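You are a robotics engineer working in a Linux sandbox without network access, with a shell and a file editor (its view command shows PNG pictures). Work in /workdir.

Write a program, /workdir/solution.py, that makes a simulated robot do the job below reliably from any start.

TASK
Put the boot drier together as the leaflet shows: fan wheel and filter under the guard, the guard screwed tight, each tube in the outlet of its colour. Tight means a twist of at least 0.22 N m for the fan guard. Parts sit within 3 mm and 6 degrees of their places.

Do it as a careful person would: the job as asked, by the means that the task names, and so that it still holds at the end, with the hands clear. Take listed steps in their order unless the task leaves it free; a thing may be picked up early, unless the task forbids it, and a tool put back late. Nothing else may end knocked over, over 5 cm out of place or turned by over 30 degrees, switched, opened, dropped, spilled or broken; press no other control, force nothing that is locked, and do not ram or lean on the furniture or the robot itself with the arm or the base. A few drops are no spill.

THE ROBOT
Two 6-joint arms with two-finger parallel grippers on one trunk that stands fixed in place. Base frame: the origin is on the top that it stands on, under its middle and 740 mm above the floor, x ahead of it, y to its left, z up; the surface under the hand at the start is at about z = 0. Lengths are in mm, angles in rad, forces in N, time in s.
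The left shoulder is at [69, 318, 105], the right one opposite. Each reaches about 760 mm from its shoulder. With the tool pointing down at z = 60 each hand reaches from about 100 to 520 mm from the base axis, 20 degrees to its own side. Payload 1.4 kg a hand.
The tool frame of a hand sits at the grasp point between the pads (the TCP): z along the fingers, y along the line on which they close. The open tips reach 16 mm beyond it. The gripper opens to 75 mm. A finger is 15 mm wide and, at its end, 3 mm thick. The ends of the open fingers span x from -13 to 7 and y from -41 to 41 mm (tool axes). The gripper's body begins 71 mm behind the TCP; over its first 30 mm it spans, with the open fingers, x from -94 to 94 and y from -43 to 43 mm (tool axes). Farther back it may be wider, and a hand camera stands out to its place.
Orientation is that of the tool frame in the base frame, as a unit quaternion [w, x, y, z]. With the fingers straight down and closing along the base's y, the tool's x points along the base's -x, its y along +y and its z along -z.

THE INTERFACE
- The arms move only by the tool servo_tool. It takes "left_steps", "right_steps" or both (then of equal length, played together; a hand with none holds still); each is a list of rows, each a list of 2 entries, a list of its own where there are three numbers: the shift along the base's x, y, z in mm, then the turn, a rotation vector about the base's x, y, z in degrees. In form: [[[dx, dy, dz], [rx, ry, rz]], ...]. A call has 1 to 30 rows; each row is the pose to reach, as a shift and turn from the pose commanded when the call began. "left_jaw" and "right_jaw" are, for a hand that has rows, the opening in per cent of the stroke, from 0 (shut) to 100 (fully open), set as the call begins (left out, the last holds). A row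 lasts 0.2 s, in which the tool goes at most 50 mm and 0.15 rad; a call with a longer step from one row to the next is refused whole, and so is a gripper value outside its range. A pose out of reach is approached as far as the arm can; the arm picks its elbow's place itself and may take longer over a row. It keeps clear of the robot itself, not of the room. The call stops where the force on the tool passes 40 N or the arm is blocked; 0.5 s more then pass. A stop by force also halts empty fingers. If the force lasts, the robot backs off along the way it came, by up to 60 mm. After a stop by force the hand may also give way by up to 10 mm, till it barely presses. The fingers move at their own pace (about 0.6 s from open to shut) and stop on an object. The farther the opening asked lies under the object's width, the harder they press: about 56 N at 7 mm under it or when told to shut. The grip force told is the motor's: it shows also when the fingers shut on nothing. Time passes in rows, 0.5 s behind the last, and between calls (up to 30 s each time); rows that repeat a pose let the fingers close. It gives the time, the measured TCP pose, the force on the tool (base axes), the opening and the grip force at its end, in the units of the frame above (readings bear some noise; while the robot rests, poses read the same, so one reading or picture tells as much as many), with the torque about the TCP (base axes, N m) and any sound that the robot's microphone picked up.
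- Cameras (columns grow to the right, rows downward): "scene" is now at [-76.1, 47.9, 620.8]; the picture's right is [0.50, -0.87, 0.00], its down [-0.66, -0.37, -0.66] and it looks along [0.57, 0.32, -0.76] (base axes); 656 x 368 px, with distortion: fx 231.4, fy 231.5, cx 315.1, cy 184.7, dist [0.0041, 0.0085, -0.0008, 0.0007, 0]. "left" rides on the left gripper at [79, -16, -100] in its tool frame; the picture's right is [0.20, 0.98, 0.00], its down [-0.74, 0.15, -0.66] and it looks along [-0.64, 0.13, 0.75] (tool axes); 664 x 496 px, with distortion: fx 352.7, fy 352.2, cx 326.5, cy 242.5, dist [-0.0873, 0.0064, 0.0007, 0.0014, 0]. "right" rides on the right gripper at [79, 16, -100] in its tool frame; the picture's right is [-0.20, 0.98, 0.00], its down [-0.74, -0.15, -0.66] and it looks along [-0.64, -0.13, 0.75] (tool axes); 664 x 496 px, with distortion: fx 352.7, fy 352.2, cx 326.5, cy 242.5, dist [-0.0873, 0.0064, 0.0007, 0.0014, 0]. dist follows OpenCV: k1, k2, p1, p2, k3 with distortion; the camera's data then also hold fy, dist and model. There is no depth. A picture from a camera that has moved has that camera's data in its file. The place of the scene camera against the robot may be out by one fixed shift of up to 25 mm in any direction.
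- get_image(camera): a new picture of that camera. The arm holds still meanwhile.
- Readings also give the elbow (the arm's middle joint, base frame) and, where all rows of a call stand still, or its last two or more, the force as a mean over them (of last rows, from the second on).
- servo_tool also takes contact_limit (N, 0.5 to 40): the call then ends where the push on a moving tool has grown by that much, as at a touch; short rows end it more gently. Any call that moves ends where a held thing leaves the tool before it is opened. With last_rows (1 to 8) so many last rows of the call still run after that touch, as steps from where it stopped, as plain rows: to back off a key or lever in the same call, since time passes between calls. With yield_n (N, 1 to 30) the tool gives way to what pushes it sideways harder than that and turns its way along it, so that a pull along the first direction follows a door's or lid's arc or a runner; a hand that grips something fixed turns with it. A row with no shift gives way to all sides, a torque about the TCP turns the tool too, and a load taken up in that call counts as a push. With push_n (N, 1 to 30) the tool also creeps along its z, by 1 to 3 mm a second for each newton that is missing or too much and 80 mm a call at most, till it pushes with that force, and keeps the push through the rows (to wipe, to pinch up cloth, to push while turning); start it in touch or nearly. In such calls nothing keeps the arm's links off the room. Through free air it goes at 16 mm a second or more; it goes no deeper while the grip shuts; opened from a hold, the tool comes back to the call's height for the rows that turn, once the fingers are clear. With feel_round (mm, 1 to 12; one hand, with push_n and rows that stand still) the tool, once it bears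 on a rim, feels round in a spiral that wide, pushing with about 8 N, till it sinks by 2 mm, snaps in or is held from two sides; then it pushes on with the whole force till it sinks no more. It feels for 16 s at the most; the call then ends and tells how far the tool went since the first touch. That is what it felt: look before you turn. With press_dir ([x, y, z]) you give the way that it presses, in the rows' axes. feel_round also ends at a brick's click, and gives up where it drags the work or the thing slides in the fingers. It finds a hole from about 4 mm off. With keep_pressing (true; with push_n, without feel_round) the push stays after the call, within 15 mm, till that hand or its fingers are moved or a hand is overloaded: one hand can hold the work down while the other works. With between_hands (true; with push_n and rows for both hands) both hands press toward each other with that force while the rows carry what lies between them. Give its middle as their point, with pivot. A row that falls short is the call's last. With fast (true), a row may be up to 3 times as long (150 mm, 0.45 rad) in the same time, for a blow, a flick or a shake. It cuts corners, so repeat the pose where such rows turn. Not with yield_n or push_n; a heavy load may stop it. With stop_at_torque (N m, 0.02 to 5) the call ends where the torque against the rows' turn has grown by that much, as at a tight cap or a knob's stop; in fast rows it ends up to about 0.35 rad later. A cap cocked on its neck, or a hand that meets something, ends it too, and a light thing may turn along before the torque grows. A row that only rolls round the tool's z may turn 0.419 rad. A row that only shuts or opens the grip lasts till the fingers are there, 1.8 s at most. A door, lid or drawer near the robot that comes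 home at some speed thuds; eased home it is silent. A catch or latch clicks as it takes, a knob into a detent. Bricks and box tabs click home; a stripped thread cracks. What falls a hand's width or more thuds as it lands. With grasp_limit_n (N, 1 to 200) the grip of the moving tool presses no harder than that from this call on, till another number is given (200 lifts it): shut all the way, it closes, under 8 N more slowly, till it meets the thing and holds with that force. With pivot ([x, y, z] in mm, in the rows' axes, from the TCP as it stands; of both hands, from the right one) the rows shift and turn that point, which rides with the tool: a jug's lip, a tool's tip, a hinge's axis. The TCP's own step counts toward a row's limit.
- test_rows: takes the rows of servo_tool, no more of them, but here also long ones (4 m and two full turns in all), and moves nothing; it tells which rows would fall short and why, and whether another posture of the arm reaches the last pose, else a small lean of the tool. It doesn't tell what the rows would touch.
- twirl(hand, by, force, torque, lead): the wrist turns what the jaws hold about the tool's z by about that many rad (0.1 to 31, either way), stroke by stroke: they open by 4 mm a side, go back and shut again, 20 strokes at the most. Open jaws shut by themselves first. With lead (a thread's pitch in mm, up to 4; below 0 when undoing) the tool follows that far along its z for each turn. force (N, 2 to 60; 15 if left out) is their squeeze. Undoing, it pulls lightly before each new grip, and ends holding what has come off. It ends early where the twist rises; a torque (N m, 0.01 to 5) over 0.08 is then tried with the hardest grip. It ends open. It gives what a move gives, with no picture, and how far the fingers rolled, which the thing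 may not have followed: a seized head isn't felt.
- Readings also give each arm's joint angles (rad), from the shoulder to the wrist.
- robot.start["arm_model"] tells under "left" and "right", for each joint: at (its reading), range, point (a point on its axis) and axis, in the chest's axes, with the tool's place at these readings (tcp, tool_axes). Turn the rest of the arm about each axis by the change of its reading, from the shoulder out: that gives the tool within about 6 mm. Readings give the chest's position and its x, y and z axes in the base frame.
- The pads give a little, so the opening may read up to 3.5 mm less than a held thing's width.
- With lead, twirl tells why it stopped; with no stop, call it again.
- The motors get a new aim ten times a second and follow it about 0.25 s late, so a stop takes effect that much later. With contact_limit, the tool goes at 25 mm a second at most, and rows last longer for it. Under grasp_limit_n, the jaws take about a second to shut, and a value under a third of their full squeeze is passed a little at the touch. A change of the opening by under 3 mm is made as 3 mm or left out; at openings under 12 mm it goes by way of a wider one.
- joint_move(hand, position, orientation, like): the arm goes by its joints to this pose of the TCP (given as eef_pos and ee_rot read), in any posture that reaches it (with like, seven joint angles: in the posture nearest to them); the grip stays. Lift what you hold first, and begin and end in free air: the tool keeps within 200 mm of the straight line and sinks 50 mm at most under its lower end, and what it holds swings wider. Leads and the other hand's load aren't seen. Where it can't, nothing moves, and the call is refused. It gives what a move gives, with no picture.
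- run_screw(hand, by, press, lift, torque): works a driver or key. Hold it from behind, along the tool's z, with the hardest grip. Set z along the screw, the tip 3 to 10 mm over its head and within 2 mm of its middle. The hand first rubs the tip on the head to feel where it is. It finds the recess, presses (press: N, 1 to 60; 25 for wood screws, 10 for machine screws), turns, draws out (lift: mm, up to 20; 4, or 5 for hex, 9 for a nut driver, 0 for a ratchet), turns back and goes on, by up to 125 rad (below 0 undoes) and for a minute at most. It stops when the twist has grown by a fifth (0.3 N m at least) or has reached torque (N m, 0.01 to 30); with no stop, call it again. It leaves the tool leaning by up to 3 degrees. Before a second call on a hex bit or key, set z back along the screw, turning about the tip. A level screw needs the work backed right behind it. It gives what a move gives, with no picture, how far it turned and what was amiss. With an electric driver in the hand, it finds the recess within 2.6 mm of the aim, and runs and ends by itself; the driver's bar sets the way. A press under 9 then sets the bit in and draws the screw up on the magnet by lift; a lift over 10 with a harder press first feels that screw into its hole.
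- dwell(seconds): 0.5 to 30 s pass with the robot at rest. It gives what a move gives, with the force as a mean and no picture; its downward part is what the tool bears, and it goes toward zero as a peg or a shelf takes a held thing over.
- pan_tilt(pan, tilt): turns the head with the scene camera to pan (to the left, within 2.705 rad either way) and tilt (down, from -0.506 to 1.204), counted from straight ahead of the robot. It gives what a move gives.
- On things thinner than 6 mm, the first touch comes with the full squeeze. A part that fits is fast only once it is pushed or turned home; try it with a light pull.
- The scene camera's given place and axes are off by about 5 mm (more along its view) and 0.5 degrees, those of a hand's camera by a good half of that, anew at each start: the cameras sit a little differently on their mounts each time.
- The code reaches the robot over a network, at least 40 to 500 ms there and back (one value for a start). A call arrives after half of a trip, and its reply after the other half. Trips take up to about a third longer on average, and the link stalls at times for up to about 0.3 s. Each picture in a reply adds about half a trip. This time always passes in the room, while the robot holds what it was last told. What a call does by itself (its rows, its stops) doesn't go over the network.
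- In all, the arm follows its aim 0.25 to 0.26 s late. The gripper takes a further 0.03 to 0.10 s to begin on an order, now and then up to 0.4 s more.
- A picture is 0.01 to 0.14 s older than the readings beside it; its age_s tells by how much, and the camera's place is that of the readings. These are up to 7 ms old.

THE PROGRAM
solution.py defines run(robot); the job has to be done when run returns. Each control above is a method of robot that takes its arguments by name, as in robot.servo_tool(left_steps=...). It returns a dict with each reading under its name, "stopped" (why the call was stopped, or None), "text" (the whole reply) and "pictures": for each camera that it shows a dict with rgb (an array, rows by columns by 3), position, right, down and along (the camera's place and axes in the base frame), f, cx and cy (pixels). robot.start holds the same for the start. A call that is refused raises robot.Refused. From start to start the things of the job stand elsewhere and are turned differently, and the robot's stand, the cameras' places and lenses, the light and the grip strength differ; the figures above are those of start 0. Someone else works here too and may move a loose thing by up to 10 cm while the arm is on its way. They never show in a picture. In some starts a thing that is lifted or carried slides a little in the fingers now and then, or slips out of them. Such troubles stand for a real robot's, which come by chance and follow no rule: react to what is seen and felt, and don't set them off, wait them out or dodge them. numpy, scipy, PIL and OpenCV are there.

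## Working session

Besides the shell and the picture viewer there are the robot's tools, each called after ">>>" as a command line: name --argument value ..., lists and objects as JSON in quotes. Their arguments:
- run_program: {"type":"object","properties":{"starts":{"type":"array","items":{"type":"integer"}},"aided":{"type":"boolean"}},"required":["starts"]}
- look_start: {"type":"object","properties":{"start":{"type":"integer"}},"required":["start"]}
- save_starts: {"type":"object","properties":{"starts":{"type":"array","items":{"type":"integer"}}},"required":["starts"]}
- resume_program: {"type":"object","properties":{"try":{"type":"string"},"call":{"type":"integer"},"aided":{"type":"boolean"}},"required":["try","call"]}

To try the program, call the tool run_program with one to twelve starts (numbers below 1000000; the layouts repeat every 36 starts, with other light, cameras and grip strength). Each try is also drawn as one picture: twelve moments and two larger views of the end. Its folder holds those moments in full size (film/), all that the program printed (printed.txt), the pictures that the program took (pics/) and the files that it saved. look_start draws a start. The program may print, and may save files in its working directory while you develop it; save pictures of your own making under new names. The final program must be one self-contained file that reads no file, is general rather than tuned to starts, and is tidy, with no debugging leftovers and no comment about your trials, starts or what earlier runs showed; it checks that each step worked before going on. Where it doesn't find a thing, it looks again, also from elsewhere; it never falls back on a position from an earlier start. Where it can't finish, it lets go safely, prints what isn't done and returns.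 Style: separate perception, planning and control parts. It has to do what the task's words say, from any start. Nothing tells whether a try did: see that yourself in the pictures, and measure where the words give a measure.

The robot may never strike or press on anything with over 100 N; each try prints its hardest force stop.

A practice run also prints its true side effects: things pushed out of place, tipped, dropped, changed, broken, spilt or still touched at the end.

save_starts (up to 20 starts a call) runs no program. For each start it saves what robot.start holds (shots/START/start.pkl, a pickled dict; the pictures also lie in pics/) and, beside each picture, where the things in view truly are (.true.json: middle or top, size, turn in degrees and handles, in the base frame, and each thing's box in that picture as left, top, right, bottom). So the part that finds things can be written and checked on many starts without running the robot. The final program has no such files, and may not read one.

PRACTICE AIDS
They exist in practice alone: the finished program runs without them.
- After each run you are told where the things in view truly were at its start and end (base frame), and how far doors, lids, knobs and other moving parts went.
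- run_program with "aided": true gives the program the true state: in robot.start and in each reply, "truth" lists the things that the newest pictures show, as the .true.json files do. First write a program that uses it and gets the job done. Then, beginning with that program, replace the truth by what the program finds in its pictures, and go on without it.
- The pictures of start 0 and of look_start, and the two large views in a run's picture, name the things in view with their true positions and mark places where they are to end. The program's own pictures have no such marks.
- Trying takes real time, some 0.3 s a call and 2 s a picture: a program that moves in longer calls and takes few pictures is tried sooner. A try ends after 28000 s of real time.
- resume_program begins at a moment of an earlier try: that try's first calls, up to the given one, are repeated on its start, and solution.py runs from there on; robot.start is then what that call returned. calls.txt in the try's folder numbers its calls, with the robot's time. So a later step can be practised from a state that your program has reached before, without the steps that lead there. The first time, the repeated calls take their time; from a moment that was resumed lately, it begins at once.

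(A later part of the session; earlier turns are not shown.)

```bash
cd /workdir; cat src/70_job.py | head -420
```

```text
# ======================================================================================
# Skills: moving about, looking for things and handling them
# ======================================================================================


class Scout:
    """Moves the working arm through free air and looks for things."""

    DRAWN_IN, LEANING_OUT = (-0.25, 1.3, 1.3, 0, 0), (0.25, 0.7, 1.4, 0, 0)
    BASE_VIEWS = ((0, 290, 0, 15), (-60, 260, 35, 15), (60, 260, -35, 15),
                  (0, 230, 0, 35), (90, 190, 25, 5), (-90, 190, -25, 5))

    def __init__(self, robot):
        self.robot, start = robot, robot.start
        arms = {}
        for name in HANDS:
            tool = pose(np.array(start["arm_model"][name]["tool_axes"]).T, start[name + "_eef_pos"])
            arms[name] = ArmModel(name, inverse(tool) @ View(start["pictures"][name]).told)
        hands = {name: Hand(robot, arms[name]) for name in HANDS}
        self.world = World(arms, {name: hands[name].q for name in HANDS})
        self.first_view = view = self.world.scene_view(start["pictures"]["scene"])
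        finds = Pattern(BASE).search(view, turned(pose()), np.zeros(2), 900)
        self.middle = finds[0][1][:3, 3] if finds else view.on_level(view.centre, 0)[0]
        name = min(HANDS, key=lambda name: length(self.middle - arm_foot(name)))
        self.hand, self.planner = hands[name], Planner(self.world, name)

    def picture(self, camera):
        self.hand.come_to_rest()
        return self.robot.get_image(camera=camera)["pictures"][camera]

    def view(self):
        return self.world.hand_view(self.picture(self.hand.name), self.hand.name, self.hand.width)

    def look(self):
        """Takes a picture with the hand camera; returns the things that show where they should."""
        world, load = self.world, self.world.load
        for wary in (True, False):
            view = self.view()
            if load:
                if self.hand.empty:
                    raise Mishap(f"the {load.thing.kind.name} has slipped out")
                load.measured = world.measure_load(view, self.hand.name)
            seen = world.observe(view, self.hand.name, wary)
            if seen is not None:
                return seen

    def reach(self, q, width=None):
        """Goes to a posture, if there is one and a free way to it."""
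        hand = self.hand
        route = None if q is None else self.planner.route(hand.q, q, max(width or 0, hand.width))
        if route:
            hand.follow(route, None if self.world.load else width)
        return bool(route)

    def go(self, tool, width=None):
        if not self.reach(self.planner.posture_near(tool), width):
            raise Mishap("the arm finds no free way")

    def glide(self, *tools, pace=15.0):
        """Goes straight through free air to the first of some tool poses that the arm gets near."""
        for tool in tools:
            q = self.planner.posture_near(tool)
            if q is not None:
                return self.hand.steer(forward(self.hand.name, q), pace)

    def face(self, point, distance, swing=0, tilt=5, clearance=20.0):
        """Turns the hand camera on a point if it can; swing and tilt are wishes in degrees."""
        q = self.planner.viewpoint(point, distance, swing * DEG, tilt * DEG, clearance)
        return self.reach(q, 75.0)

    def withdraw(self):
        self.reach(np.r_[bearing(self.hand.name, self.middle), self.DRAWN_IN], 75.0)

    def overview(self, earlier=()):
        """A scene view without the arm, from pictures with it swung high to either side."""
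        hand, views, inward = self.hand, list(earlier), MIRROR[self.hand.name]
        postures = (np.r_[bearing(hand.name, self.middle) - inward * 0.8, self.DRAWN_IN],
                    np.r_[inward * 1.1, self.LEANING_OUT])
        for q in sorted(postures, key=lambda q: abs(q[0] - hand.q[0])):
            if self.planner.clearance(q, 75.0, self.world.load) > 20:
                self.reach(q, 75.0)
            self.world.postures[hand.name] = hand.q
            views.insert(0, self.world.scene_view(self.picture("scene")))
        return merged(views)

    def get_bearings(self):
        """Finds the things, and the errors of the arm and its camera."""
        world, hand, views = self.world, self.hand, []
        self.glide(shifted(hand.tool, (340 - hand.tool[2, 3]) * UP), pace=25)
        world.survey(self.overview([self.first_view]))
        if world.unfound():
            world.survey(self.overview())
        if not world.things:
            raise Mishap("the blower base is nowhere to be seen")
        for along, distance, swing, tilt in self.BASE_VIEWS:
            if self.face(apply(world.base.frame, (along, -20, DECK)), distance, swing, tilt):
                picture = self.picture(hand.name)
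                views.append(View(picture))
                if len(views) in (1, 3):
                    hand.arm.mount = find_camera_mount(views, hand.arm.told_mount, hand.width)
                world.observe(world.hand_view(picture, hand.name, hand.width), hand.name)
                if world.unfound():
                    world.survey(world.scene_view(self.picture("scene")))
        note("  bearings", _errors(self))  # DEV
        if world.base not in world.seen_closely:
            self.relocate(world.base)
            raise Mishap("the hand camera does not find the blower base")

    def inspect(self, part, right=lambda part: True):
        """Looks at a part from one side after another; False if no look at it shows it right."""
        seen = missed = False
        for swing in (0, 45, -45):
            if self.face(part.middle, 185, swing, clearance=12):
                if part in self.look():
                    if right(part):
                        return True
                    seen = True
                missed |= part in self.world.missed
        if missed and not seen:
            self.world.seen_closely.discard(part)
        if not (seen or missed): note("  UNCHECKED")  # DEV
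        return not (seen or missed)

    def relocate(self, carrier):
        """Looks whether the base or a rack has been moved."""
        self.world.resurvey(self.overview(), carrier)
        for distance in (290, 230):
            if self.face(carrier.middle, distance, tilt=15):
                self.look()

    def find(self, part):
        """Looks for a part: where it should be, then where its carrier is, then all round."""
        world = self.world
        if part in world.things and self.face(part.middle, 220, tilt=15) and part in self.look():
            return
        if part.carrier:
            world.jolt(part, 6.0)
            if self.inspect(part):
                return
            self.relocate(part.root)
            if self.inspect(part):
                return
        world.forget(part)
        for spot in self._likely_spots(part):
            if self.face(spot, 190) and world.seek(self.view(), part, spot):
                if self.inspect(part):
                    note("  found", part.foot, part.axis)  # DEV
                    return
                world.forget(part)
        raise Mishap(f"the {part.kind.name} is nowhere to be seen")

    def _likely_spots(self, part):
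        """Where wider and wider looks may show a forgotten part, and where it was."""
        last = part.middle
        yield from self._glimpses(part.kind, last)
        yield last
        for guess in self.world.sightings(self.overview(), part.kind, last, 650)[:3]:
            yield from self._glimpses(part.kind, guess.middle)
        for swing, radius in itertools.product((0, 40, -40, 80, -80), (250, 500)):
            way = compass(bearing(self.hand.name, last) + swing * DEG)
            yield from self._glimpses(part.kind, level(arm_foot(self.hand.name)) + radius * way)

    def _glimpses(self, kind, spot):
        if not self.face(spot, 270):
            return []
        return [guess.middle for guess in self.world.sightings(self.view(), kind, spot, 300)[:1]]


class Fitter(Scout):
    """Takes parts up, puts them into their seats and turns them."""

    TIGHT = 0.55  # N m, with room for the friction in the reading

    def fetch(self, parts, seat):
        """Takes up the one of some parts that is easiest to bring to the seat."""
        world, planner = self.world, self.planner
        for _ in range(4):
            for part in parts:
                if part not in world.things or part not in world.seen_closely:
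                    self.find(part)
            grasps = [grasp for grasp in (planner.grasp(part, seat) for part in parts) if grasp]
            if grasps:
                return self.pick(min(grasps, key=lambda grasp: grasp.cost))
            grasp, frame = planner.regrasp(parts[0], seat)
            if grasp is None:
                break
            note("  regrasp to", frame[:3, 3], frame[:3, 2])  # DEV
            self.pick(grasp)
            self.put_down([frame])
        world.seen_closely.difference_update(parts)
        raise Mishap(f"the hand cannot get at the {seat.kind.name}")

    def grip(self, grasp):
        """Shuts the fingers on a part; returns how they hold it."""
        part, hand, world = grasp.part, self.hand, self.world
        self.go(backed_off(grasp.tool, 40), opening_for(grasp.width))
        world.jolt(part, 1.5)
        self.look()
        if part in world.missed:
            world.seen_closely.discard(part)
            raise Mishap(f"the {part.kind.name} is not where it was")
        self.glide(backed_off(grasp.tool, 28))
        hand.slide(grasp.tool, contact_limit=20)
        self.look()
        hand.settle(grasp.tool, (1.0, 1.2, 1.3))
        if length(difference(hand.tool, grasp.tool)[:3]) > 8:
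            raise Mishap(f"the arm stops short of the {part.kind.name}")
        hand.shut(40)
        if abs(hand.width - grasp.width + 1.5) > 4:
            world.seen_closely.discard(part)
            raise Mishap(f"the fingers missed the {part.kind.name}")
        return Load(part, squared_up(inverse(hand.tool) @ part.frame), grasp.width)

    def pick(self, grasp):
        note("==", grasp.part.kind.name, "cost", grasp.cost, "tilt", 180 - lean(grasp.in_part) / DEG, "h", grasp.in_part[2, 3])  # DEV
        self.world.load, lift = self.grip(grasp), free_lift(grasp.part)
        self.world.take_out(grasp.part)
        self.hand.slide(shifted(self.hand.tool, UP * lift), pace=6)
        self.look()

    def let_go(self, part):
        """Opens the fingers and draws them back from a part."""
        hand = self.hand
        hand.open(hand.width + (6 if part.kind is WHEEL else 15))
        up = shifted(hand.tool, 20 * UP)
        self.glide(up if part.kind is WHEEL else backed_off(hand.tool, 30), up, pace=8)

    def put_down(self, frames):
        """Sets the load down on the table, at the first of some frames that the arm can."""
        world, part = self.world, self.world.load.thing
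        for frame in frames:
            tool = self.planner.set_down(world.load, frame)
            if tool is not None and self.reach(self.planner.posture(shifted(tool, 20 * UP))):
                self.hand.slide(tool, pace=3)
                self.hand.bear([(tool, -force * UP) for force in (1, 2, 2, 1)], world.load.foot)
                world.load, part.frame = None, frame
                world.enter_loose(part)
                world.seen_closely.discard(part)
                self.let_go(part)
                return
        raise Mishap(f"there is no room to put the {part.kind.name} down")

    def let_down(self):
        """Lowers the load till it rests on whatever is under it, and lets go."""
        hand, load = self.hand, self.world.load
        height = apply(hand.tool @ load.in_tool, load.thing.kind.skin)[:, 2].min()
        with contextlib.suppress(Mishap):
            hand.slide(shifted(hand.tool, -height * UP), pace=5, contact_limit=10)
        self.world.load = None
        self.let_go(load.thing)

    def depth(self, seat):
        """How far the load's foot is above its home."""
        return seat.offset(apply(self.hand.tool, self.world.load.foot))[2]

    def line_up(self, seat):
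        """Brings the load over its seat; returns how it is to go in."""
        hand, world, load = self.hand, self.world, self.world.load
        entry = self.planner.entry(seat, load)
        if entry is None:
            load.measured = False
            raise Mishap(f"the hand cannot bring the {seat.kind.name} to its place")
        self.go(entry.above(entry.HOVER))
        drier = set(world.family(world.base))
        for _ in range(3):
            before = entry.above(4)
            if not drier & set(self.look()) and drier & world.missed:
                self.relocate(world.base)
                raise Mishap("the blower base is not where it was")
            hand.settle(entry.above(4), (2, 1, 2) if entry.cant else (0.7, 0.7, 1.5), load.foot)
            if length(difference(entry.above(4), before)[:3]) < 2.5:
                break
        note("  entry", entry.cant / DEG, entry.way @ hand.tool[:3, :3], self.depth(seat))  # DEV
        return entry

    def insert(self, seat):
        """Puts the load into its seat and presses it home."""
        hand, entered = self.hand, seat.mouth - seat.home - 2.2
        entry = self.line_up(seat)
        foot = self.world.load.foot
        hand.bear(entry.sweep(), foot)
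        note("  sw", self.depth(seat))  # DEV
        if self.depth(seat) > entered:
            hand.stir(5)
            note("  STIRRED", self.depth(seat), _true(self, seat))  # DEV
        if self.depth(seat) > max(entered, 5.0):
            seat.misses += 1
            raise Mishap(f"the {seat.kind.name} stays on the rim")
        for force in (7, 12):
            hand.bear(entry.press(seat.home + self.depth(seat), force), foot)
            note("  pr", self.depth(seat), _true(self, seat))  # DEV
            if self.depth(seat) < 2.5:
                return
            hand.stir(3)

    def presume(self, seat):
        """Starts afresh on the pose of a part that has been put into its seat."""
        seat.part.frame, seat.part.carrier = seat.frame(seat.home), seat.host
        self.world.enter_on(seat.part, [0.8, 0.8, 2.0, 2 * DEG, 2 * DEG, 0])

    def leave(self, seat):
        """Leaves the load in its seat, and checks that it sits there."""
        world, part = self.world, seat.part
        world.load = None
        world.jolt(seat.host, 1.5)
        self.presume(seat)
        self.let_go(part)
        if not self.inspect(part, seat.holds):
            note("  misplaced", seat.offset(part.foot), lean(part.frame) / DEG, _true(self, seat))  # DEV
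            seat.misses += 1
            raise Mishap(f"the {seat.kind.name} does not sit in its place")
        note("  placed", seat.offset(part.foot), lean(part.frame) / DEG, _true(self, seat))  # DEV

    def screw(self, seat, most, sense=1):
        """Turns the guard in, or with sense -1 out, by up to most, with new grips between.

        Returns whether it has ended because the twist stayed up.
        """
        hand, guard = self.hand, seat.part
        grasp = self.planner.grasp(guard, seat)
        if grasp is None:
            raise Mishap("the hand cannot get at the fan guard")
        foot = self.grip(grasp).foot
        axis = pose(at=guard.foot)
        hold = pose(turn_between(guard.axis, UP)) @ inverse(axis) @ grasp.tool
        last, first = self.planner.turning_range(axis, hold)[::sense]
        lowest = seat.frame(GUARD_TIGHT)[2, 3] - axis[2, 3]
        angle, wound, twists = 0.0, 0.0, [0.0, 0.0]

        def rows(angles, force):
            sunk = shifted(axis, UP * max(-sense * wound * THREAD_LEAD, lowest))
            return [(sunk @ pose(rot_z(a)) @ hold, -force * UP) for a in angles]

        note("  range", last, first)  # DEV
        while min(twists[-2:]) < self.TIGHT and wound < most:
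            step = 0.025 if twists[-1] > 0.35 else 0.14 if seat.wound > 10 else 0.42
            if sense * (angle - last) < step:
                hand.relax()
                hand.open(75.0)
                hand.bear(rows(np.linspace(angle, first, 30), 0), foot)
                hand.shut(40)
                angle = first
            angles = np.linspace(angle, angle - sense * step, int(step / 0.11) + 2)
            hand.bear(rows(angles[1:], 2.5), foot)
            angle, wound, seat.wound = angles[-1], wound + step, seat.wound + sense * step
            height = np.clip(GUARD_LOOSE - seat.wound * THREAD_LEAD, GUARD_TIGHT, GUARD_LOOSE)
            guard.frame = seat.frame(height)
            twists.append(hand.twist)
        note("  wound", wound, twists[-4:], max(twists[:-8] or [0]))  # DEV
        hand.relax()
        self.world.jolt(guard, 8.0)
        self.world.enter_on(guard, [0.3, 0.3, 2.5, 2 * DEG, 2 * DEG, 0])
        self.let_go(guard)
        return min(twists[-2:]) >= self.TIGHT

    def recover(self):
        """Gets the hand free after a mishap."""
        hand, world = self.hand, self.world
        self.planner.troubles.append(hand.q)
        world.jolt(world.base, 3.0)
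        hand.relax()
        if world.load and hand.empty:
            part, foot, world.load = world.load.thing, apply(hand.tool, world.load.foot), None
            part.frame = pose(at=level(foot))
            world.perch(part, UP)
        if not world.load:
            hand.open(hand.width + 10)
        if self.planner.clearance(hand.q, hand.width, world.load) < 10:
            self.glide(shifted(hand.tool, 25 * UP), pace=6)


# ======================================================================================
# The job
# ======================================================================================


class Assembly:
    """Takes the leaflet's steps in their order, and checks each before the next."""

    TRIES = 7
    PARTS = (WHEEL, FILTER, GUARD, POT, POT, GLOVE_TUBE, GLOVE_TUBE, BOOT_TUBE, BOOT_TUBE,
             GLOVE_NOZZLE, GLOVE_NOZZLE, BOOT_NOZZLE, BOOT_NOZZLE)

    def __init__(self, robot):
        self.fitter = Fitter(robot)
        self.world = self.fitter.world
        self.parts, self.filled, self.tight = [], [], False

    def persist(self, step, *arguments):
        """Tries a step till it works, freeing the hand after each mishap."""
        for attempt in range(1, self.TRIES + 1):
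            try:
                if attempt > 1 and self.world.things:
                    self.fitter.recover()
                return step(*arguments)
            except Mishap:
                if attempt == self.TRIES:
                    raise

    def take_stock(self):
        """Lists the parts, and the spots of table that will come free."""
        world = self.world
        self.parts = [thing for thing in world.things if thing.kind.grips]
        spots = [level(part.foot) for part in self.parts if not part.carrier]
        self.fitter.planner.spots = [(a + b) / 2 for a, b
                                     in itertools.combinations_with_replacement(spots, 2)]
        for kind in set(self.PARTS):
            missing = self.PARTS.count(kind) - len(world.all_of(kind))
            self.parts += [Thing(kind, world.base.frame) for _ in range(missing)]

    def put_aside(self):
        self.fitter.put_down(self.fitter.planner.resting_places(self.world.load.thing))

    def put_in(self, seat):
        fitter, world = self.fitter, self.world
        if world.load and not world.load.measured:
            self.put_aside()
        if not world.load:
            used = [other.part for other in self.filled]
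```

```bash
cd /workdir; sed -n 420,520p src/70_job.py; cat src/40_world.py
```

```text
            used = [other.part for other in self.filled]
            spare = [part for part in self.parts if part.kind is seat.kind and part not in used]
            fitter.fetch([seat.part] if seat.part else spare, seat)
        seat.part = world.load.thing
        for under in self.filled:
            if seat.misses and under.part is seat.host:
                fitter.presume(under)
        fitter.insert(seat)
        fitter.leave(seat)

    def tighten(self, seat):
        """Screws the guard tight; if it binds early, undoes it and seats it anew."""
        fitter, guard = self.fitter, seat.part

        def down(_):
            return seat.holds(guard) and (seat.wound > 9 or seat.offset(guard.foot)[2] < -3.5)

        if guard not in self.world.seen_closely and not fitter.inspect(guard):
            fitter.relocate(self.world.base)
        if not fitter.screw(seat, 25):
            raise Mishap("the fan guard does not get tight")
        self.tight = fitter.inspect(guard, down)
        note("  tightened", self.tight, seat.offset(guard.foot), lean(guard.frame) / DEG, _true(self, seat))  # DEV
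        if not self.tight:
            fitter.screw(seat, seat.wound + 1, -1)
            seat.wound = 0.0
            self.persist(self.put_in, seat)
            raise Mishap("the fan guard was askew on its thread")

    def fill(self, seat):
        self.persist(self.put_in, seat)
        self.filled.append(seat)
        return seat

    def check(self):
        """Looks once more at the parts that carry nothing, and puts back any that has come out."""
        for seat in list(self.filled):
            if seat.kind in (POT, GLOVE_NOZZLE, BOOT_NOZZLE):
                if not self.persist(self.fitter.inspect, seat.part, seat.holds):
                    note("  recheck", seat.kind.name, seat.offset(seat.part.foot), _true(self, seat))  # DEV
                    self.filled.remove(seat)
                    self.fill(seat)

    def assemble(self):
        self.persist(self.fitter.get_bearings)
        self.take_stock()
        base, rim = self.world.base, WELL_TOP
        self.fill(Seat(WHEEL, base, WELL_AT, rim, SHAFT_TOP, DECK, 0))
        self.fill(Seat(FILTER, base, WELL_AT, rim, rim, rim - 4, 3 * DEG))
        thread = self.fill(Seat(GUARD, base, WELL_AT, rim + 8, rim + 8, GUARD_LOOSE, -3 * DEG))
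        self.persist(self.tighten, thread)
        for at in SOCKETS_AT:
            self.fill(Seat(POT, base, at, SOCKET_TOP, SOCKET_TOP, DECK, 8 * DEG))
        tubes = [self.fill(Seat(kind, base, at, OUTLET_TOP + 1, OUTLET_TOP, DECK, 8 * DEG)).part
                 for kind, places in ((GLOVE_TUBE, GLOVE_OUTLETS_AT), (BOOT_TUBE, BOOT_OUTLETS_AT))
                 for at in places]
        for tube in tubes:
            kind, top = GLOVE_NOZZLE if tube.kind is GLOVE_TUBE else BOOT_NOZZLE, tube.kind.height
            self.fill(Seat(kind, tube, (0, 0), top, top, top - 16, 8 * DEG, top / 30))
        self.check()

    def clear_hand(self):
        if self.world.load:
            with contextlib.suppress(Mishap):
                self.put_aside()
        if self.world.load:
            self.fitter.let_down()
        self.fitter.withdraw()

    def undone(self):
        left = list(self.PARTS)
        for seat in self.filled:
            left.remove(seat.kind)
        return [kind.name for kind in left] + ([] if self.tight else ["tightening the guard"])

    def run(self):
        try:
            self.assemble()
        except Mishap as mishap:
            undone = ", ".join(self.undone()) or "the last check"
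            print(f"Stopped because {mishap}. Not done: {undone}.")
            if self.world.things:
                with contextlib.suppress(Mishap):
                    self.fitter.recover()
        try:
            self.persist(self.clear_hand)
        except Mishap as mishap:
            print(f"The hand could not be cleared because {mishap}.")


def run(robot):
    Assembly(robot).run()
# ======================================================================================
# Perception: what is known about the room
# ======================================================================================


class HeadError:
    """How far the scene camera is off its told pose."""

    def __init__(self):
        self.step = np.zeros(6)

    @staticmethod
    def prior():
        return independent(np.repeat([14.0, 0.7 * DEG], 3))

    def nudge(self, step):
        self.step += step


class Load:
    """A thing in the hand; in_tool is its pose in the tool's frame."""

    def __init__(self, thing, in_tool, width):
        self.thing, self.in_tool, self.as_taken, self.width = thing, in_tool, in_tool, width
        self.measured = True

    @property
    def foot(self):
        return self.in_tool[:3, 3]

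    def tool_for(self, foot, axis, rotation):
        """The tool pose nearest to a rotation that gives the load this foot and axis."""
        rot = turn_between(rotation @ self.in_tool[:3, 2], axis) @ rotation
        return pose(rot, foot - rot @ self.foot)


class World:
    """The things and the arms, as the pictures so far have shown them."""

    WANTED = (BASE, LEAFLET, TUBE_BOARD, NOZZLE_HOLDER, WHEEL, FILTER, POT, POT, GUARD)
    ON_CARRIER = np.array([0.7, 0.7, 0.3, 1.2 * DEG, 1.2 * DEG, 0])
    LOOSE = np.array([3, 3, 0.5, 1.5 * DEG, 1.5 * DEG, 6 * DEG])
    ASKEW = np.array([8, 8, 8, 15 * DEG, 15 * DEG, 15 * DEG])
    SIGHT = 430.0

    def __init__(self, arms, postures):
        self.arms, self.postures = arms, postures
        self.things, self.load = [], None
        self.seen_closely, self.missed, self.lost = set(), set(), set()
        self.head, self.belief = HeadError(), Belief()
        for item in (self.head, *arms.values()):
            self.belief.enter(item, item.prior())

    def all_of(self, kind):
        return [thing for thing in self.things if thing.kind is kind]

    @property
    def base(self):
        return self.all_of(BASE)[0]

    def unfound(self):
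        return [kind for k, kind in enumerate(self.WANTED)
                if len(self.all_of(kind)) <= self.WANTED[:k].count(kind)]

    def family(self, thing):
        """The thing and all that it carries."""
        return [thing] + [member for other in self.things if other.carrier is thing
                          for member in self.family(other)]

    def pieces(self, ignoring=()):
        return [piece for thing in self.things if thing not in ignoring for piece in thing.pieces()]

    def doubt(self, thing):
        """The margin to keep from a thing for not knowing its place well."""
        if thing in self.seen_closely:
            return 0.0
        return 10.0 if self.seen_closely else 25.0

    def arm_pieces(self, hand, width=75.0):
        arm, q = self.arms[hand], self.postures[hand]
        return link_pieces(hand, q) + hand_pieces(arm.tool(q), width, arm.mount)

    def scene_view(self, picture):
        view = View(picture)
        view.frame = nudged(view.told, self.head.step)
        for solid, frame in self.arm_pieces("left") + self.arm_pieces("right"):
            view.cover(apply(frame, solid.corners), 3)
        for solid in MOUNTINGS:
            view.cover(solid.corners, 6)
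        view.balance(view.project(TABLE_POINTS))
        return view

    def hand_view(self, picture, hand, width):
        view, arm = View(picture, shaded=True), self.arms[hand]
        q = self.postures[hand] = solve_joints(hand, view.told @ inverse(arm.told_mount))
        view.frame = arm.camera(q)
        for solid, frame in gripper_pieces(arm.tool(q), width):
            view.cover(apply(frame, solid.corners), 4)
        view.balance(view.project(TABLE_POINTS))
        return view

    def survey(self, view):
        """Enters what a scene picture shows of the things that have not been found yet."""
        view.cover_things(self.things)
        for kind in self.unfound():
            rests, near, within = turned(pose()), np.zeros(2), 900
            if kind is not BASE:
                if not self.things:
                    return
                near, within = self.base.foot, 550
            if kind is LEAFLET:
                rests = turned(pose(self.base.frame[:3, :3]), range(-24, 25, 8))
            elif kind.grips:
                rests = [pose()]
            finds = Pattern(kind, RACKED.get(kind, ())).search(view, rests, near, within)
            if finds and finds[0][0] > 0.42:
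                thing = Thing(kind, finds[0][1])
                self._enter_from_scene(thing, view)
                for item, at in RACKED.get(kind, ()):
                    self.enter_on(Thing(item, thing.frame @ pose(at=at), thing), self.ON_CARRIER)
                view.cover_things(self.family(thing))

    def _enter_from_scene(self, thing, view):
        camera, pixel = view.frame, view.project(thing.middle)
        slopes = np.diag([0, 0, 0, 0, 0, 1.0])
        for k, step in enumerate(1e-3 * np.eye(6)):
            slopes[:3, k] = (view.on_level(pixel, thing.middle[2], nudged(camera, step))
                             - view.on_level(pixel, thing.middle[2]))[0] / 1e-3
        self.things.append(thing)
        own = 8.0 if thing.kind is LEAFLET else 5.0
        self.belief.enter(thing, independent([own, own, 0.1, 0, 0, 3 * DEG]), self.head, slopes)

    def resurvey(self, view, carrier):
        """Follows the base or a rack, with all that is on it, to where a scene picture shows it."""
        family = self.family(carrier)
        pattern = Pattern(carrier.kind,
                          [(part.kind, local(carrier.frame, part.foot)) for part in family[1:]])
        rests = turned(pose(carrier.frame[:3, :3]), range(-40, 41, 10))
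        for merit, frame in pattern.search(view, rests, carrier.foot, 160)[:1]:
            note("  resurvey", merit, pattern.merit(view, carrier.frame[None])[0], frame[:3, 3] - carrier.foot)  # DEV
            if merit > pattern.merit(view, carrier.frame[None])[0] + 0.2:
                move = frame @ inverse(carrier.frame)
                for thing in family:
                    thing.frame = move @ thing.frame
        self.jolt(carrier, 8.0)

    def enter_on(self, thing, spreads):
        """Enters a thing that sits on its carrier and so shares the errors of that."""
        if thing not in self.things:
            self.things.append(thing)
        self.belief.enter(thing, independent(spreads), thing.carrier,
                          carried_along(thing.foot - thing.carrier.foot))

    def enter_loose(self, thing):
        self.lost.discard(thing)
        self.things.append(thing)
        self.belief.enter(thing, independent(self.LOOSE))

    def jolt(self, thing, shift):
        """Allows for the thing having slid on the table, with its carrier and its cargo."""
        self.belief.loosen(self.family(thing.root), np.array([shift, shift, 0, 0, 0, shift / 150]))

    def observe(self, view, hand, wary=False):
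        """Corrects the arm and the things by a hand camera's picture, as Belief.update does."""
        arm, q = self.arms[hand], self.postures[hand]
        others = self.load.thing.pieces(arm.tool(q) @ self.load.in_tool) if self.load else []
        blockers = others + self.pieces()
        expected = []
        for thing in self.things:
            if (thing.kind.tracked and length(thing.middle - view.frame[:3, 3]) < self.SIGHT
                    and Outline(view, view.frame, thing.pieces(), blockers).share
                    > (0.08 if thing.kind is BASE else 0.3)):
                expected.append(thing)
            else:
                others += thing.pieces()
        for wheel in self.all_of(WHEEL):
            if wheel in expected:
                self.belief.loosen([wheel], np.r_[0, 0, 0, 5 * DEG * abs(wheel.axis)])
        seen = self.belief.update(view, arm, q, expected, others, wary)
        if seen is not None:
            self.missed = set(expected) - set(seen)
            self.seen_closely.update(seen, (thing.carrier for thing in seen if thing.carrier))
        return seen

    def measure_load(self, view, hand):
        """Finds how the load sits in the fingers; False if the picture does not show it there."""
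        load, tool = self.load, self.arms[hand].tool(self.postures[hand])
        thing, best = load.thing, 0.0
        for slack in (1, 4, 10):
            thing.frame = tool @ load.as_taken
            spreads = np.array([0.4 * slack, 0.5, 0.4 * slack, 1 * DEG, 2 * DEG * slack, 1 * DEG])
            slopes = (carried_along(thing.foot - apply(tool, 8 * UP))
                      @ np.kron(np.eye(2), tool[:3, :3]) * spreads)
            slopes = np.c_[slopes, np.kron(np.diag([1.5, 5 * DEG]), thing.axis[:, None])]
            fit = LoadFit(view, [thing], np.pad(slopes @ slopes.T, (6, 0)))
            if fit.support > best + 0.05:
                best, load.in_tool = fit.support, inverse(tool) @ fit.frame(thing)
                if slack > 1:
                    load.as_taken = load.in_tool
            note("    slack", slack, fit.quality[thing].round(2).tolist())  # DEV
            if best > 0.9:
                break
        return best > 0

    def take_out(self, part):
        if part in self.things:
            self.things.remove(part)
        part.carrier = None

    def forget(self, part):
        """Gives up a part's place; the arm still keeps away from there till it is found."""
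        self.take_out(part)
        self.seen_closely.discard(part)
        self.lost.add(part)

    def _supports(self):
        return [thing for thing in self.things if thing.kind is BASE or thing.kind in RACKED]

    def level_under(self, point):
        """The height of the table, deck or rack under a point."""
        slabs = [thing.pieces()[0] for thing in self._supports()]
        return max((slab.corners[:, 2].max() for slab, frame in slabs
                    if slab.distance(local(frame, (*point[:2], 5))) < 0), default=0.0)

    def _without_decoys(self, view, kind):
        """A copy of the view with all covered that is known and may pass for a part of the kind."""
        view = copy.copy(view)
        view.covered = view.covered.copy()
        view.cover_things(thing for thing in self.things if thing not in self._supports())
        for solid, frame in self.base.pieces():
            if solid.colour == kind.colour:
                view.cover(apply(frame, solid.corners), 2)
        return view

    def sightings(self, view, kind, spot, reach):
        """The parts of a kind that a picture may show within reach of a spot, likeliest first."""
        view = self._without_decoys(view, kind)
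        pattern, finds = Pattern(kind), []
        areas = [(self.level_under(thing.foot), thing.foot, thing.kind.radius)
                 for thing in self._supports()] + [(0.0, spot, reach)]
        places = [*itertools.product(kind.rests, areas), *itertools.product(kind.props, areas[:1])]
        for rest, (floor, near, within) in places:
            rests = turned(shifted(rest, floor * UP), range(0, 360, 10 if lying(rest) else 360))
            for merit, frame in pattern.search(view, rests, near, within):
                guess = Thing(kind, frame)
                away = length((guess.middle - spot)[:2])
                if merit > 0.3 and away < reach and self.level_under(guess.middle) == floor:
                    self.perch(guess, unit(view.frame[:3, 3] - guess.middle))
                    outline = Outline(view, view.frame, guess.pieces(), guess.pieces())
                    if outline.share > 0.3:
                        merit += view.edginess(outline.pixels[None], outline.normals).mean()
                    finds.append((merit - away / 1500 - lean(frame) / 50, guess))
        note("    sightings", *(f"{m:.2f}{g.middle.round()}" for m, g in sorted(finds, key=lambda find: -find[0])[:5]))  # DEV
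        return [guess for _, guess in sorted(finds, key=lambda find: -find[0])]

    def seek(self, view, part, spot):
        """Enters a forgotten part again if a hand camera's picture shows it near a spot."""
        others, fits = self.pieces(), []
        for guess in [part] + self.sightings(view, part.kind, spot, 150)[:7]:
            for spreads, handicap in ((self.LOOSE, 0.0), (self.ASKEW, 0.12)):
                trial = Thing(part.kind, guess.frame)
                fit = Fit(view, [trial], np.pad(independent(spreads), (6, 0)), others)
                (edges, colour), trial.frame = fit.quality[trial], fit.frame(trial)
                if edges - handicap > 0.55 and colour > 0.4 and self._depth_in_drier(trial) < 3:
                    fits.append((edges - handicap + colour / 2 - lean(trial.frame) / 30, trial))
                note("    guess", guess.foot, guess.axis, round(edges, 2), round(colour, 2), trial.middle, lean(trial.frame) / DEG, self._depth_in_drier(trial))  # DEV
        best = max(fits, key=lambda entry: entry[0])[1] if fits else None
        if best is None or length((best.middle - spot)[:2]) > 50:
            return False
        part.frame = best.frame
        self.enter_loose(part)
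        return True

    def perch(self, part, way):
        """Shifts a guessed part along a way till it lies on the drier instead of in it."""
        while self._depth_in_drier(part) > 1.5:
            part.frame = shifted(part.frame, 3 * way)

    def _depth_in_drier(self, part):
        return overlap(part.pieces(), [piece for thing in self.family(self.base)
                                       for piece in thing.pieces()])


def overlap(pieces, others):
    """How deep two sets of solids reach into each other."""
    depth = 0.0
    for pair in itertools.product(pieces, others):
        for (solid, frame), (other, other_frame) in (pair, pair[::-1]):
            between = inverse(frame) @ other_frame
            if length(apply(between, other.middle) - solid.middle) < solid.extent + other.extent:
                depth = max(depth, -solid.distance(apply(between, other.skin)).min())
    return depth


def squared_up(in_tool):
    """A round thing's pose in the tool's frame once the pads have shut on it."""
    axis, foot = in_tool[:3, 2], in_tool[:3, 3]
    return pose(turn_between(axis, unit(axis * [1, 0, 1])) @ in_tool[:3, :3], foot * [1, 0, 1])


TABLE_POINTS = np.array(list(itertools.product(range(0, 620, 12), range(-520, 520, 12), [0.0])))
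```

```bash
cd /workdir; cat src/60_control.py src/27_body.py; ls dev; cat dev/replay.py
```

```text
# ======================================================================================
# Control
# ======================================================================================


class Mishap(Exception):
    """A step did not go as planned."""


def read_tool(reply, hand):
    w, x, y, z = reply[hand + "_ee_rot"]
    return pose(Rotation.from_quat([x, y, z, w]).as_matrix(), reply[hand + "_eef_pos"])


class Hand:
    """Moves one arm. read is the pose that it reports, aim the one that it was last sent to."""

    ROW_TRAVEL, MOST_ROWS = 32.0, 30
    STIFFNESS = np.array([80e3, 80e3, 80e3, 20e3, 15e3, 10e3])  # N mm / rad

    def __init__(self, robot, arm):
        self.robot, self.arm, self.name = robot, arm, arm.hand
        self._take(robot.start)
        self.aim = self.read

    def _take(self, reply):
        self.reply, self.read = reply, read_tool(reply, self.name)
        self.q = solve_joints(self.name, self.read)
        self.width = reply[self.name + "_width"]
        self.twist = reply[self.name + "_torque"][2]
        if reply["stopped"] or "out of reach" in reply["text"]:
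            self.aim = self.read
        if reply["stopped"]:
            raise Mishap(reply["stopped"])

    @property
    def tool(self):
        """Where the tool truly is."""
        return self.arm.tool(self.q)

    @property
    def empty(self):
        """Whether the fingers have shut on nothing."""
        return self.width < 5

    def aim_for(self, tool, force=(0, 0, 0), point=(0, 0, 0)):
        """The aim at which the soft joints hold a true tool pose and press at a point of it."""
        q = self.arm.joints(tool)
        if q is None:
            raise Mishap("a pose is out of reach")
        frames = np.array(link_frames(self.name, q)[:6])
        levers = np.cross(frames[range(6), :3, JOINT_AXES], apply(tool, point) - frames[:, :3, 3])
        pressing = q + levers @ force / self.STIFFNESS
        return forward(self.name, pressing.clip(JOINT_LOW + 0.01, JOINT_HIGH - 0.01))

    def servo(self, aims, width=None, **options):
        """Sends the arm through some poses, one a row."""
        steps = [difference(aim, self.aim) for aim in aims]
        options[self.name + "_steps"] = [[step[:3].tolist(), (step[3:] / DEG).tolist()]
                                         for step in steps]
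        if width is not None:
            options[self.name + "_jaw"] = float(np.clip(width / 0.75, 0, 100))
        try:
            reply = self.robot.servo_tool(**options)
        except self.robot.Refused as refusal:
            raise Mishap(f"a move was refused: {refusal}") from None
        self.aim = aims[-1]
        self._take(reply)

    def follow(self, route, width=None):
        """Goes through some postures in free air, easing in and out of each."""
        postures = []
        for a, b in zip(route, route[1:]):
            count = int(travel(self.name, a, b) / self.ROW_TRAVEL) + 3
            pace = np.minimum(np.minimum(np.arange(count), np.arange(count)[::-1]) * 0.4 + 0.3, 1)
            postures += [a + share * (b - a) for share in pace.cumsum() / pace.sum()]
        for chunk in np.array_split(postures, (len(postures) - 1) // self.MOST_ROWS + 1):
            self.servo([forward(self.name, q) for q in chunk], width)
        self.aim = nudged(self.aim, 0.3 * difference(self.read, self.aim))

    def steer(self, aim, pace, rest=0, **options):
        """Moves the aim along a straight line, by pace mm a row, and rests for some rows."""
        ends = [solve_joints(self.name, tool) for tool in (self.aim, aim)]
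        if any(q is None for q in ends):
            raise Mishap("a pose is out of reach")
        count = min(int(travel(self.name, *ends) / pace) + 1, self.MOST_ROWS - rest)
        step = difference(aim, self.aim) / count
        aims = [nudged(self.aim, step * (k + 1)) for k in range(count)]
        self.servo(aims + [aim] * rest, **options)

    def slide(self, tool, pace=15.0, **options):
        """Goes straight to a true tool pose."""
        self.steer(self.aim_for(tool), pace, **options)

    def settle(self, tool, within, point=(0, 0, 0)):
        """Goes to a true tool pose, till a point of the tool is within limits along its axes."""
        if length(apply(tool, point) - apply(self.tool, point)) > 3:
            self.slide(tool)
        gain, before = np.full(3, 0.7), np.zeros(3)
        for patience in (1, 1, 1.2, 1.6, 2):
            miss = apply(tool, point) - apply(self.tool, point)
            if (abs(miss @ tool[:3, :3]) < patience * np.array(within)).all():
                break
            gain, before = np.where(miss * before < 0, 0.7 * gain, gain), miss
            self.steer(shifted(self.aim, gain * miss), 6, rest=2)

    def bear(self, rows, point):
        """Goes through true tool poses, pressing at a point of the tool with the force of each."""
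        self.servo([self.aim_for(tool, force, point) for tool, force in rows])

    def stir(self, radius):
        """Spirals out to a radius and back, level."""
        radii = np.r_[np.linspace(1.2, radius, 24), np.linspace(radius, 0, 7)[1:]]
        self.servo([shifted(self.aim, r * compass(k * np.pi / 3.5)) for k, r in enumerate(radii)])

    def come_to_rest(self):
        for _ in range(4):
            before = self.read
            self._take(self.robot.dwell(seconds=0.7))
            if length(difference(self.read, before)[:3]) < 2:
                break

    def relax(self):
        """Stops pressing on whatever the hand touches."""
        self.steer(self.read, 6)

    def open(self, width):
        self.servo([self.aim], width)

    def shut(self, force):
        self.servo([self.aim], 0.0, grasp_limit_n=force)


FINGERTIP = [(6.2, 0, 14.8), (6.2, 2.7, 14.8), (-6.3, 0, 14.8), (-6.3, 3, 14.8),
             (6.2, 1.2, -18), (6.2, 8.8, -18), (-35, 1.3, -18), (-35, 13.2, -18)]
FINGER_ROOT = [*FINGERTIP[4:], (7, 6, -73), (7, 21, -73), (7, 19, -56), (-94, 6, -73),
               (-94, 38, -73), (-94, 38, -58), (-72, 3, -50), (-72, 29, -50)]
SIDES = (-1, 1)
FINGERTIPS = [Convex(np.array(FINGERTIP) * [1, side, 1], spacing=5.0) for side in SIDES]
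FINGER_ROOTS = [Convex(np.array(FINGER_ROOT) * [1, side, 1]) for side in SIDES]
PALM = Convex(box_corners((-96, 7), (-52, 52), (-101, -71)), spacing=14.0)
WRIST = Convex([(-44, 0, z) + 30 * out for z in (-205, -101)
                for out in compass(np.arange(8) * np.pi / 4)], spacing=20.0)
STALK = Convex(box_corners((-15, 80), (-22, 22), (-130, -116)), spacing=20.0)
CAMERA_RADIUS, CAMERA_BEHIND_LENS = 21.0, 25.0
CAMERA_BODY = Convex(unit(box_corners(SIDES, SIDES, SIDES, 0.6)) * CAMERA_RADIUS
                     - UP * CAMERA_BEHIND_LENS, spacing=20.0)
LINKS = [Convex(box_corners(*spans, 12), spacing=30.0) for spans in (
    ((-42, 55), (-45, 45), (-105, 35)), ((-36, 36), (-45, 45), (-30, 300)),
    ((-92, 32), (-45, 45), (-32, 277)), ((-34, 65), (-36, 36), (-30, 105)))]
PLATES = {hand: Convex(box_corners((-36, 36), (-100, 100), (-105, -95)) + arm_foot(hand),
                       spacing=100.0) for hand in HANDS}
MOUNTINGS = [Convex(box_corners((-100, 5), (-50, 50), (-20, 70), 20), spacing=100.0),
             Convex(box_corners((-120, -30), (-30, 30), (0, 450)), spacing=100.0), *PLATES.values()]


def finger_pieces(solids, tool, width):
    return [(solid, tool @ pose(at=(0, side * width / 2, 0))) for solid, side in zip(solids, SIDES)]


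def gripper_pieces(tool, width):
    return ([(PALM, tool)] + finger_pieces(FINGERTIPS, tool, width)
            + finger_pieces(FINGER_ROOTS, tool, width))


def hand_pieces(tool, width, mount):
    return gripper_pieces(tool, width) + [(WRIST, tool), (STALK, tool), (CAMERA_BODY, tool @ mount)]


def link_pieces(hand, q):
    return list(zip(LINKS, link_frames(hand, q)))


class ArmModel:
    """Where a hand truly is at given joint readings.

    Its errors: joint offsets, sag under gravity, the seats of the gripper and of the arm's
    foot, and what is left over near the posture of the last picture.
    """

    MASSES = np.array([0, 1.47, 0.98, 0.47, 0.4, 0.75])
    MASS_CENTRES = np.array([(0, 0, 0, 1), (0, 0, 130, 1), (-54, 0, 120, 1), (0, 0, 55, 1),
                             (0, 0, 10, 1), (0, 0, 80, 1)], float)
    LEFTOVER = slice(24, 30)
    SPREAD = np.concatenate([
        np.array([1, 1, 1, 3.5, 3, 3]) * DEG, np.array([0, 0.12, 0.2, 0.7, 0.7, 0]) * DEG,
        np.repeat([1.5, 0.4 * DEG], 3), np.repeat([25.0, 1.5 * DEG], 3),
        np.repeat([0.9, 0.25 * DEG], 3)])

    def __init__(self, hand, told_mount):
        self.hand, self.told_mount, self.mount = hand, told_mount, told_mount
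        self.errors = np.zeros(len(self.SPREAD))
        self.last_posture = np.zeros(6)

    def nudge(self, step):
        self.errors += step

    @property
    def offsets(self):
        return self.errors[:6]

    def _gravity_torques(self, q):
        frames = np.array(link_frames(self.hand, q)[:6])
        moments = np.einsum("kij,kj->ki", frames, self.MASS_CENTRES)[:, :2] * self.MASSES[:, None]
        beyond = np.triu(np.ones((6, 6)))
        lever = beyond @ moments - (beyond @ self.MASSES)[:, None] * frames[:, :2, 3]
        axes = frames[range(6), :2, JOINT_AXES]
        return 9.81e-3 * (lever[:, 0] * axes[:, 1] - lever[:, 1] * axes[:, 0])

    def tool(self, q, errors=None):
        errors = self.errors if errors is None else errors
        offsets, sag, seat, foot, leftover = errors.reshape(5, 6)
        tool = forward(self.hand, q + offsets + sag * self._gravity_torques(q))
        tool = shifted(tool @ pose(rot_of(seat[3:]), seat[:3]), -arm_foot(self.hand))
        return nudged(pose(rot_of(foot[3:]), arm_foot(self.hand) + foot[:3]) @ tool, leftover)

    def camera(self, q):
        return self.tool(q) @ self.mount

    def slopes(self, q, frame):
        """How a frame that rides on the tool moves with each error."""
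        origin = self.tool(q) @ frame
        return np.column_stack([difference(self.tool(q, self.errors + step) @ frame, origin)
                                for step in 1e-4 * np.eye(len(self.errors))]) / 1e-4

    def prior(self):
        """The covariance of the errors: each is large, but the TCP is only some mm off."""
        ahead = pose(tool_rotation(0, 0), arm_foot(self.hand) + (280, 0, -35))
        slopes = self.slopes(solve_joints(self.hand, ahead), pose())[:3]
        shared = slopes * self.SPREAD ** 2
        return np.diag(self.SPREAD ** 2) - shared.T @ np.linalg.solve(
            shared @ slopes.T + 5.0 ** 2 * np.eye(3), shared)

    def joints(self, tool, rounds=3):
        """The joint readings at which the hand truly has this pose, or None if it is too far."""
        q = solve_joints(self.hand, shifted(tool, -15 * unit(tool[:3, 3] - arm_foot(self.hand))))
        for _ in range(rounds):
            if q is not None:
                q = solve_joints(self.hand, forward(self.hand, q) @ inverse(self.tool(q)) @ tool)
        return q


b0.py
ba.py
cal.py
cal2.py
cal3.py
cal_019_start0.pkl
cal_019_start27.pkl
cal_020_start13.pkl
cal_020_start21.pkl
cal_020_start25.pkl
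cal_020_start4.pkl
cal_020_start8.pkl
cam.py
col.py
col2.py
cov.py
crop.py
dbg.py
drop.py
e.py
e2.py
e3.py
e4.py
e5.py
ed.py
elb.py
em.py
far.py
fing.py
freplay.py
fshow.py
g.py
gam.py
hook.py
jq.py
kfit.py
kin.py
lf.py
lfs.sh
lib.py
lim.py
loc4.pkl
mot.py
moved.py
mv.py
n.sh
obs.pkl
ov.py
own.py
pic.py
plan13.py
plan_t.py
prof.py
reach.py
replay.py
self.py
shift.py
short.py
show.py
shp.py
sight.py
slip.py
still.py
still2.py
str.py
sum.sh
sv.py
t.py
tw.py
var.sh
why.py
x1.py
x1a.py
x2.py
y34.py
"""replay.py RUN [calls to draw...]: re-runs a try's program (or, with 'new', the current one) on its recorded replies."""
import sys,glob,pickle,cv2,numpy as np
d=glob.glob(f'/workdir/runs/{sys.argv[1]}*')[0];args=sys.argv[2:]
src=open('/workdir/solution.py' if 'new' in args else d+'/solution.py').read()
want=[int(a) for a in args if a.isdigit()]
exec(compile(src,'solution.py','exec'));_KEEP=True
LOG=pickle.load(open(d+'/log.pkl','rb'))
PICS={c:sorted(glob.glob(f'{d}/pics/*_{c}.png'),key=lambda f:int(f.split('/')[-1].split('_')[0])) for c in('left','right','scene')}
class Over(BaseException): pass
class Fake:
    class Refused(Exception): pass
    def __init__(s): s.n=0;s.start=s.fill(0)
    def fill(s,n):
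        r=dict(LOG[n][2])
        if 'refused' in r: raise s.Refused(r['refused'])
        r['pictures']={c:dict(p,rgb=cv2.imread(PICS[c].pop(0))[...,::-1].copy()) for c,p in r['pictures'].items()};return r
    def __getattr__(s,name):
        def call(**kw):
            s.n+=1
            _SHOTS[:]=[x for x in _SHOTS if x[0] in want]
            if s.n>=len(LOG) or (want and s.n>max(want)): raise Over
            if LOG[s.n][0]!=name: print('diverged at',s.n,name,LOG[s.n][0]);raise Over
            return s.fill(s.n)
        return call
_ai=Assembly.__init__
def _a(s,r):
    global A;A=s;_ai(s,r)
Assembly.__init__=_a
try: run(Fake())
except Over: pass
if 'notes' in args: print('\n'.join(n[:250] for n in _NOTES[-14:]))
ims=[]
for n,v,pcs in _SHOTS:
    if n in want:
        k=1.25;im=cv2.resize((255*(v.rgb/255.)**.65).astype(np.uint8),None,fx=k,fy=k,interpolation=cv2.INTER_CUBIC)
        for u in (Outline(v,v.frame,pcs,pcs).pixels+.5)*k-.5: cv2.circle(im,tuple(np.round(u*8).astype(int).tolist()),5,(255,0,255),-1,cv2.LINE_AA,3)
        im=im[::-1,::-1][100:,60:-60].copy();cv2.putText(im,str(n),(5,25),0,.8,(0,255,0),2);ims.append(im)
if ims:
    c=min(len(ims),2 if len(ims)<5 else 3)
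    while len(ims)%c: ims.append(ims[0]*0)
    cv2.imwrite('/workdir/pics/a.png',np.vstack([np.hstack(ims[i:i+c]) for i in range(0,len(ims),c)])[...,::-1])
if 'zoom' in args:
    ims=[]
    for n,v,pcs in _SHOTS:
        if n in want:
            c=v.project(apply(v.frame@inverse(A.fitter.hand.arm.mount),(0,0,20)));S=640;k=S/190;M=np.array([[k,0,S/2-k*c[0]],[0,k,S/2-k*c[1]]])
            im=cv2.warpAffine((255*(v.rgb/255.)**.65).astype(np.uint8),M,(S,S),flags=cv2.INTER_CUBIC)
            for u in Outline(v,v.frame,pcs,pcs).pixels@M[:,:2].T+M[:,2]: cv2.circle(im,tuple(np.round(u*8).astype(int).tolist()),9,(0,255,255),-1,cv2.LINE_AA,3)
            im=im[::-1,::-1].copy();cv2.putText(im,str(n),(5,25),0,.8,(0,255,0),2);ims.append(im)
    c=min(3,len(ims))
    while len(ims)%c: ims.append(ims[0]*0)
    cv2.imwrite('/workdir/pics/a.png',np.vstack([np.hstack(ims[i:i+c]) for i in range(0,len(ims),c)])[...,::-1])
if 'cams' in args:
    for n,v,pcs in _SHOTS:
        if n in want:
            d=difference(v.frame,v.told);h=A.fitter.hand.name;q=np.delete(LOG[n-1][2][h+'_joint angles'],2)
            print(n,v.told[:3,3],d[:3],d[3:]/DEG,np.array2string(q,precision=2),np.array2string(solve_joints(h,v.told@inverse(A.fitter.hand.arm.told_mount)),precision=2))
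    print(np.array2string(A.fitter.hand.arm.errors.reshape(5,6),precision=3))
if 'part' in args:
    ims=[]
    for n,v,pcs in _SHOTS:
        if n in want:
            sol,fr=pcs[-1];c=v.project(apply(fr,sol.middle+UP*8));S=700;k=S/(sol.extent*4.6);M=np.array([[k,0,S*.3-k*c[0]],[0,k,S/2-k*c[1]]])
            im=cv2.warpAffine((255*(v.rgb/255.)**.65).astype(np.uint8),M,(int(S*.6),S),flags=cv2.INTER_CUBIC)
            for u in Outline(v,v.frame,pcs,pcs).pixels@M[:,:2].T+M[:,2]: cv2.circle(im,tuple(np.round(u*8).astype(int).tolist()),9,(255,0,255),-1,cv2.LINE_AA,3)
            im=im[::-1,::-1].copy();cv2.putText(im,str(n),(5,25),0,.8,(0,255,0),2);ims.append(im)
    cv2.imwrite('/workdir/pics/a.png',np.hstack(ims)[...,::-1])
```

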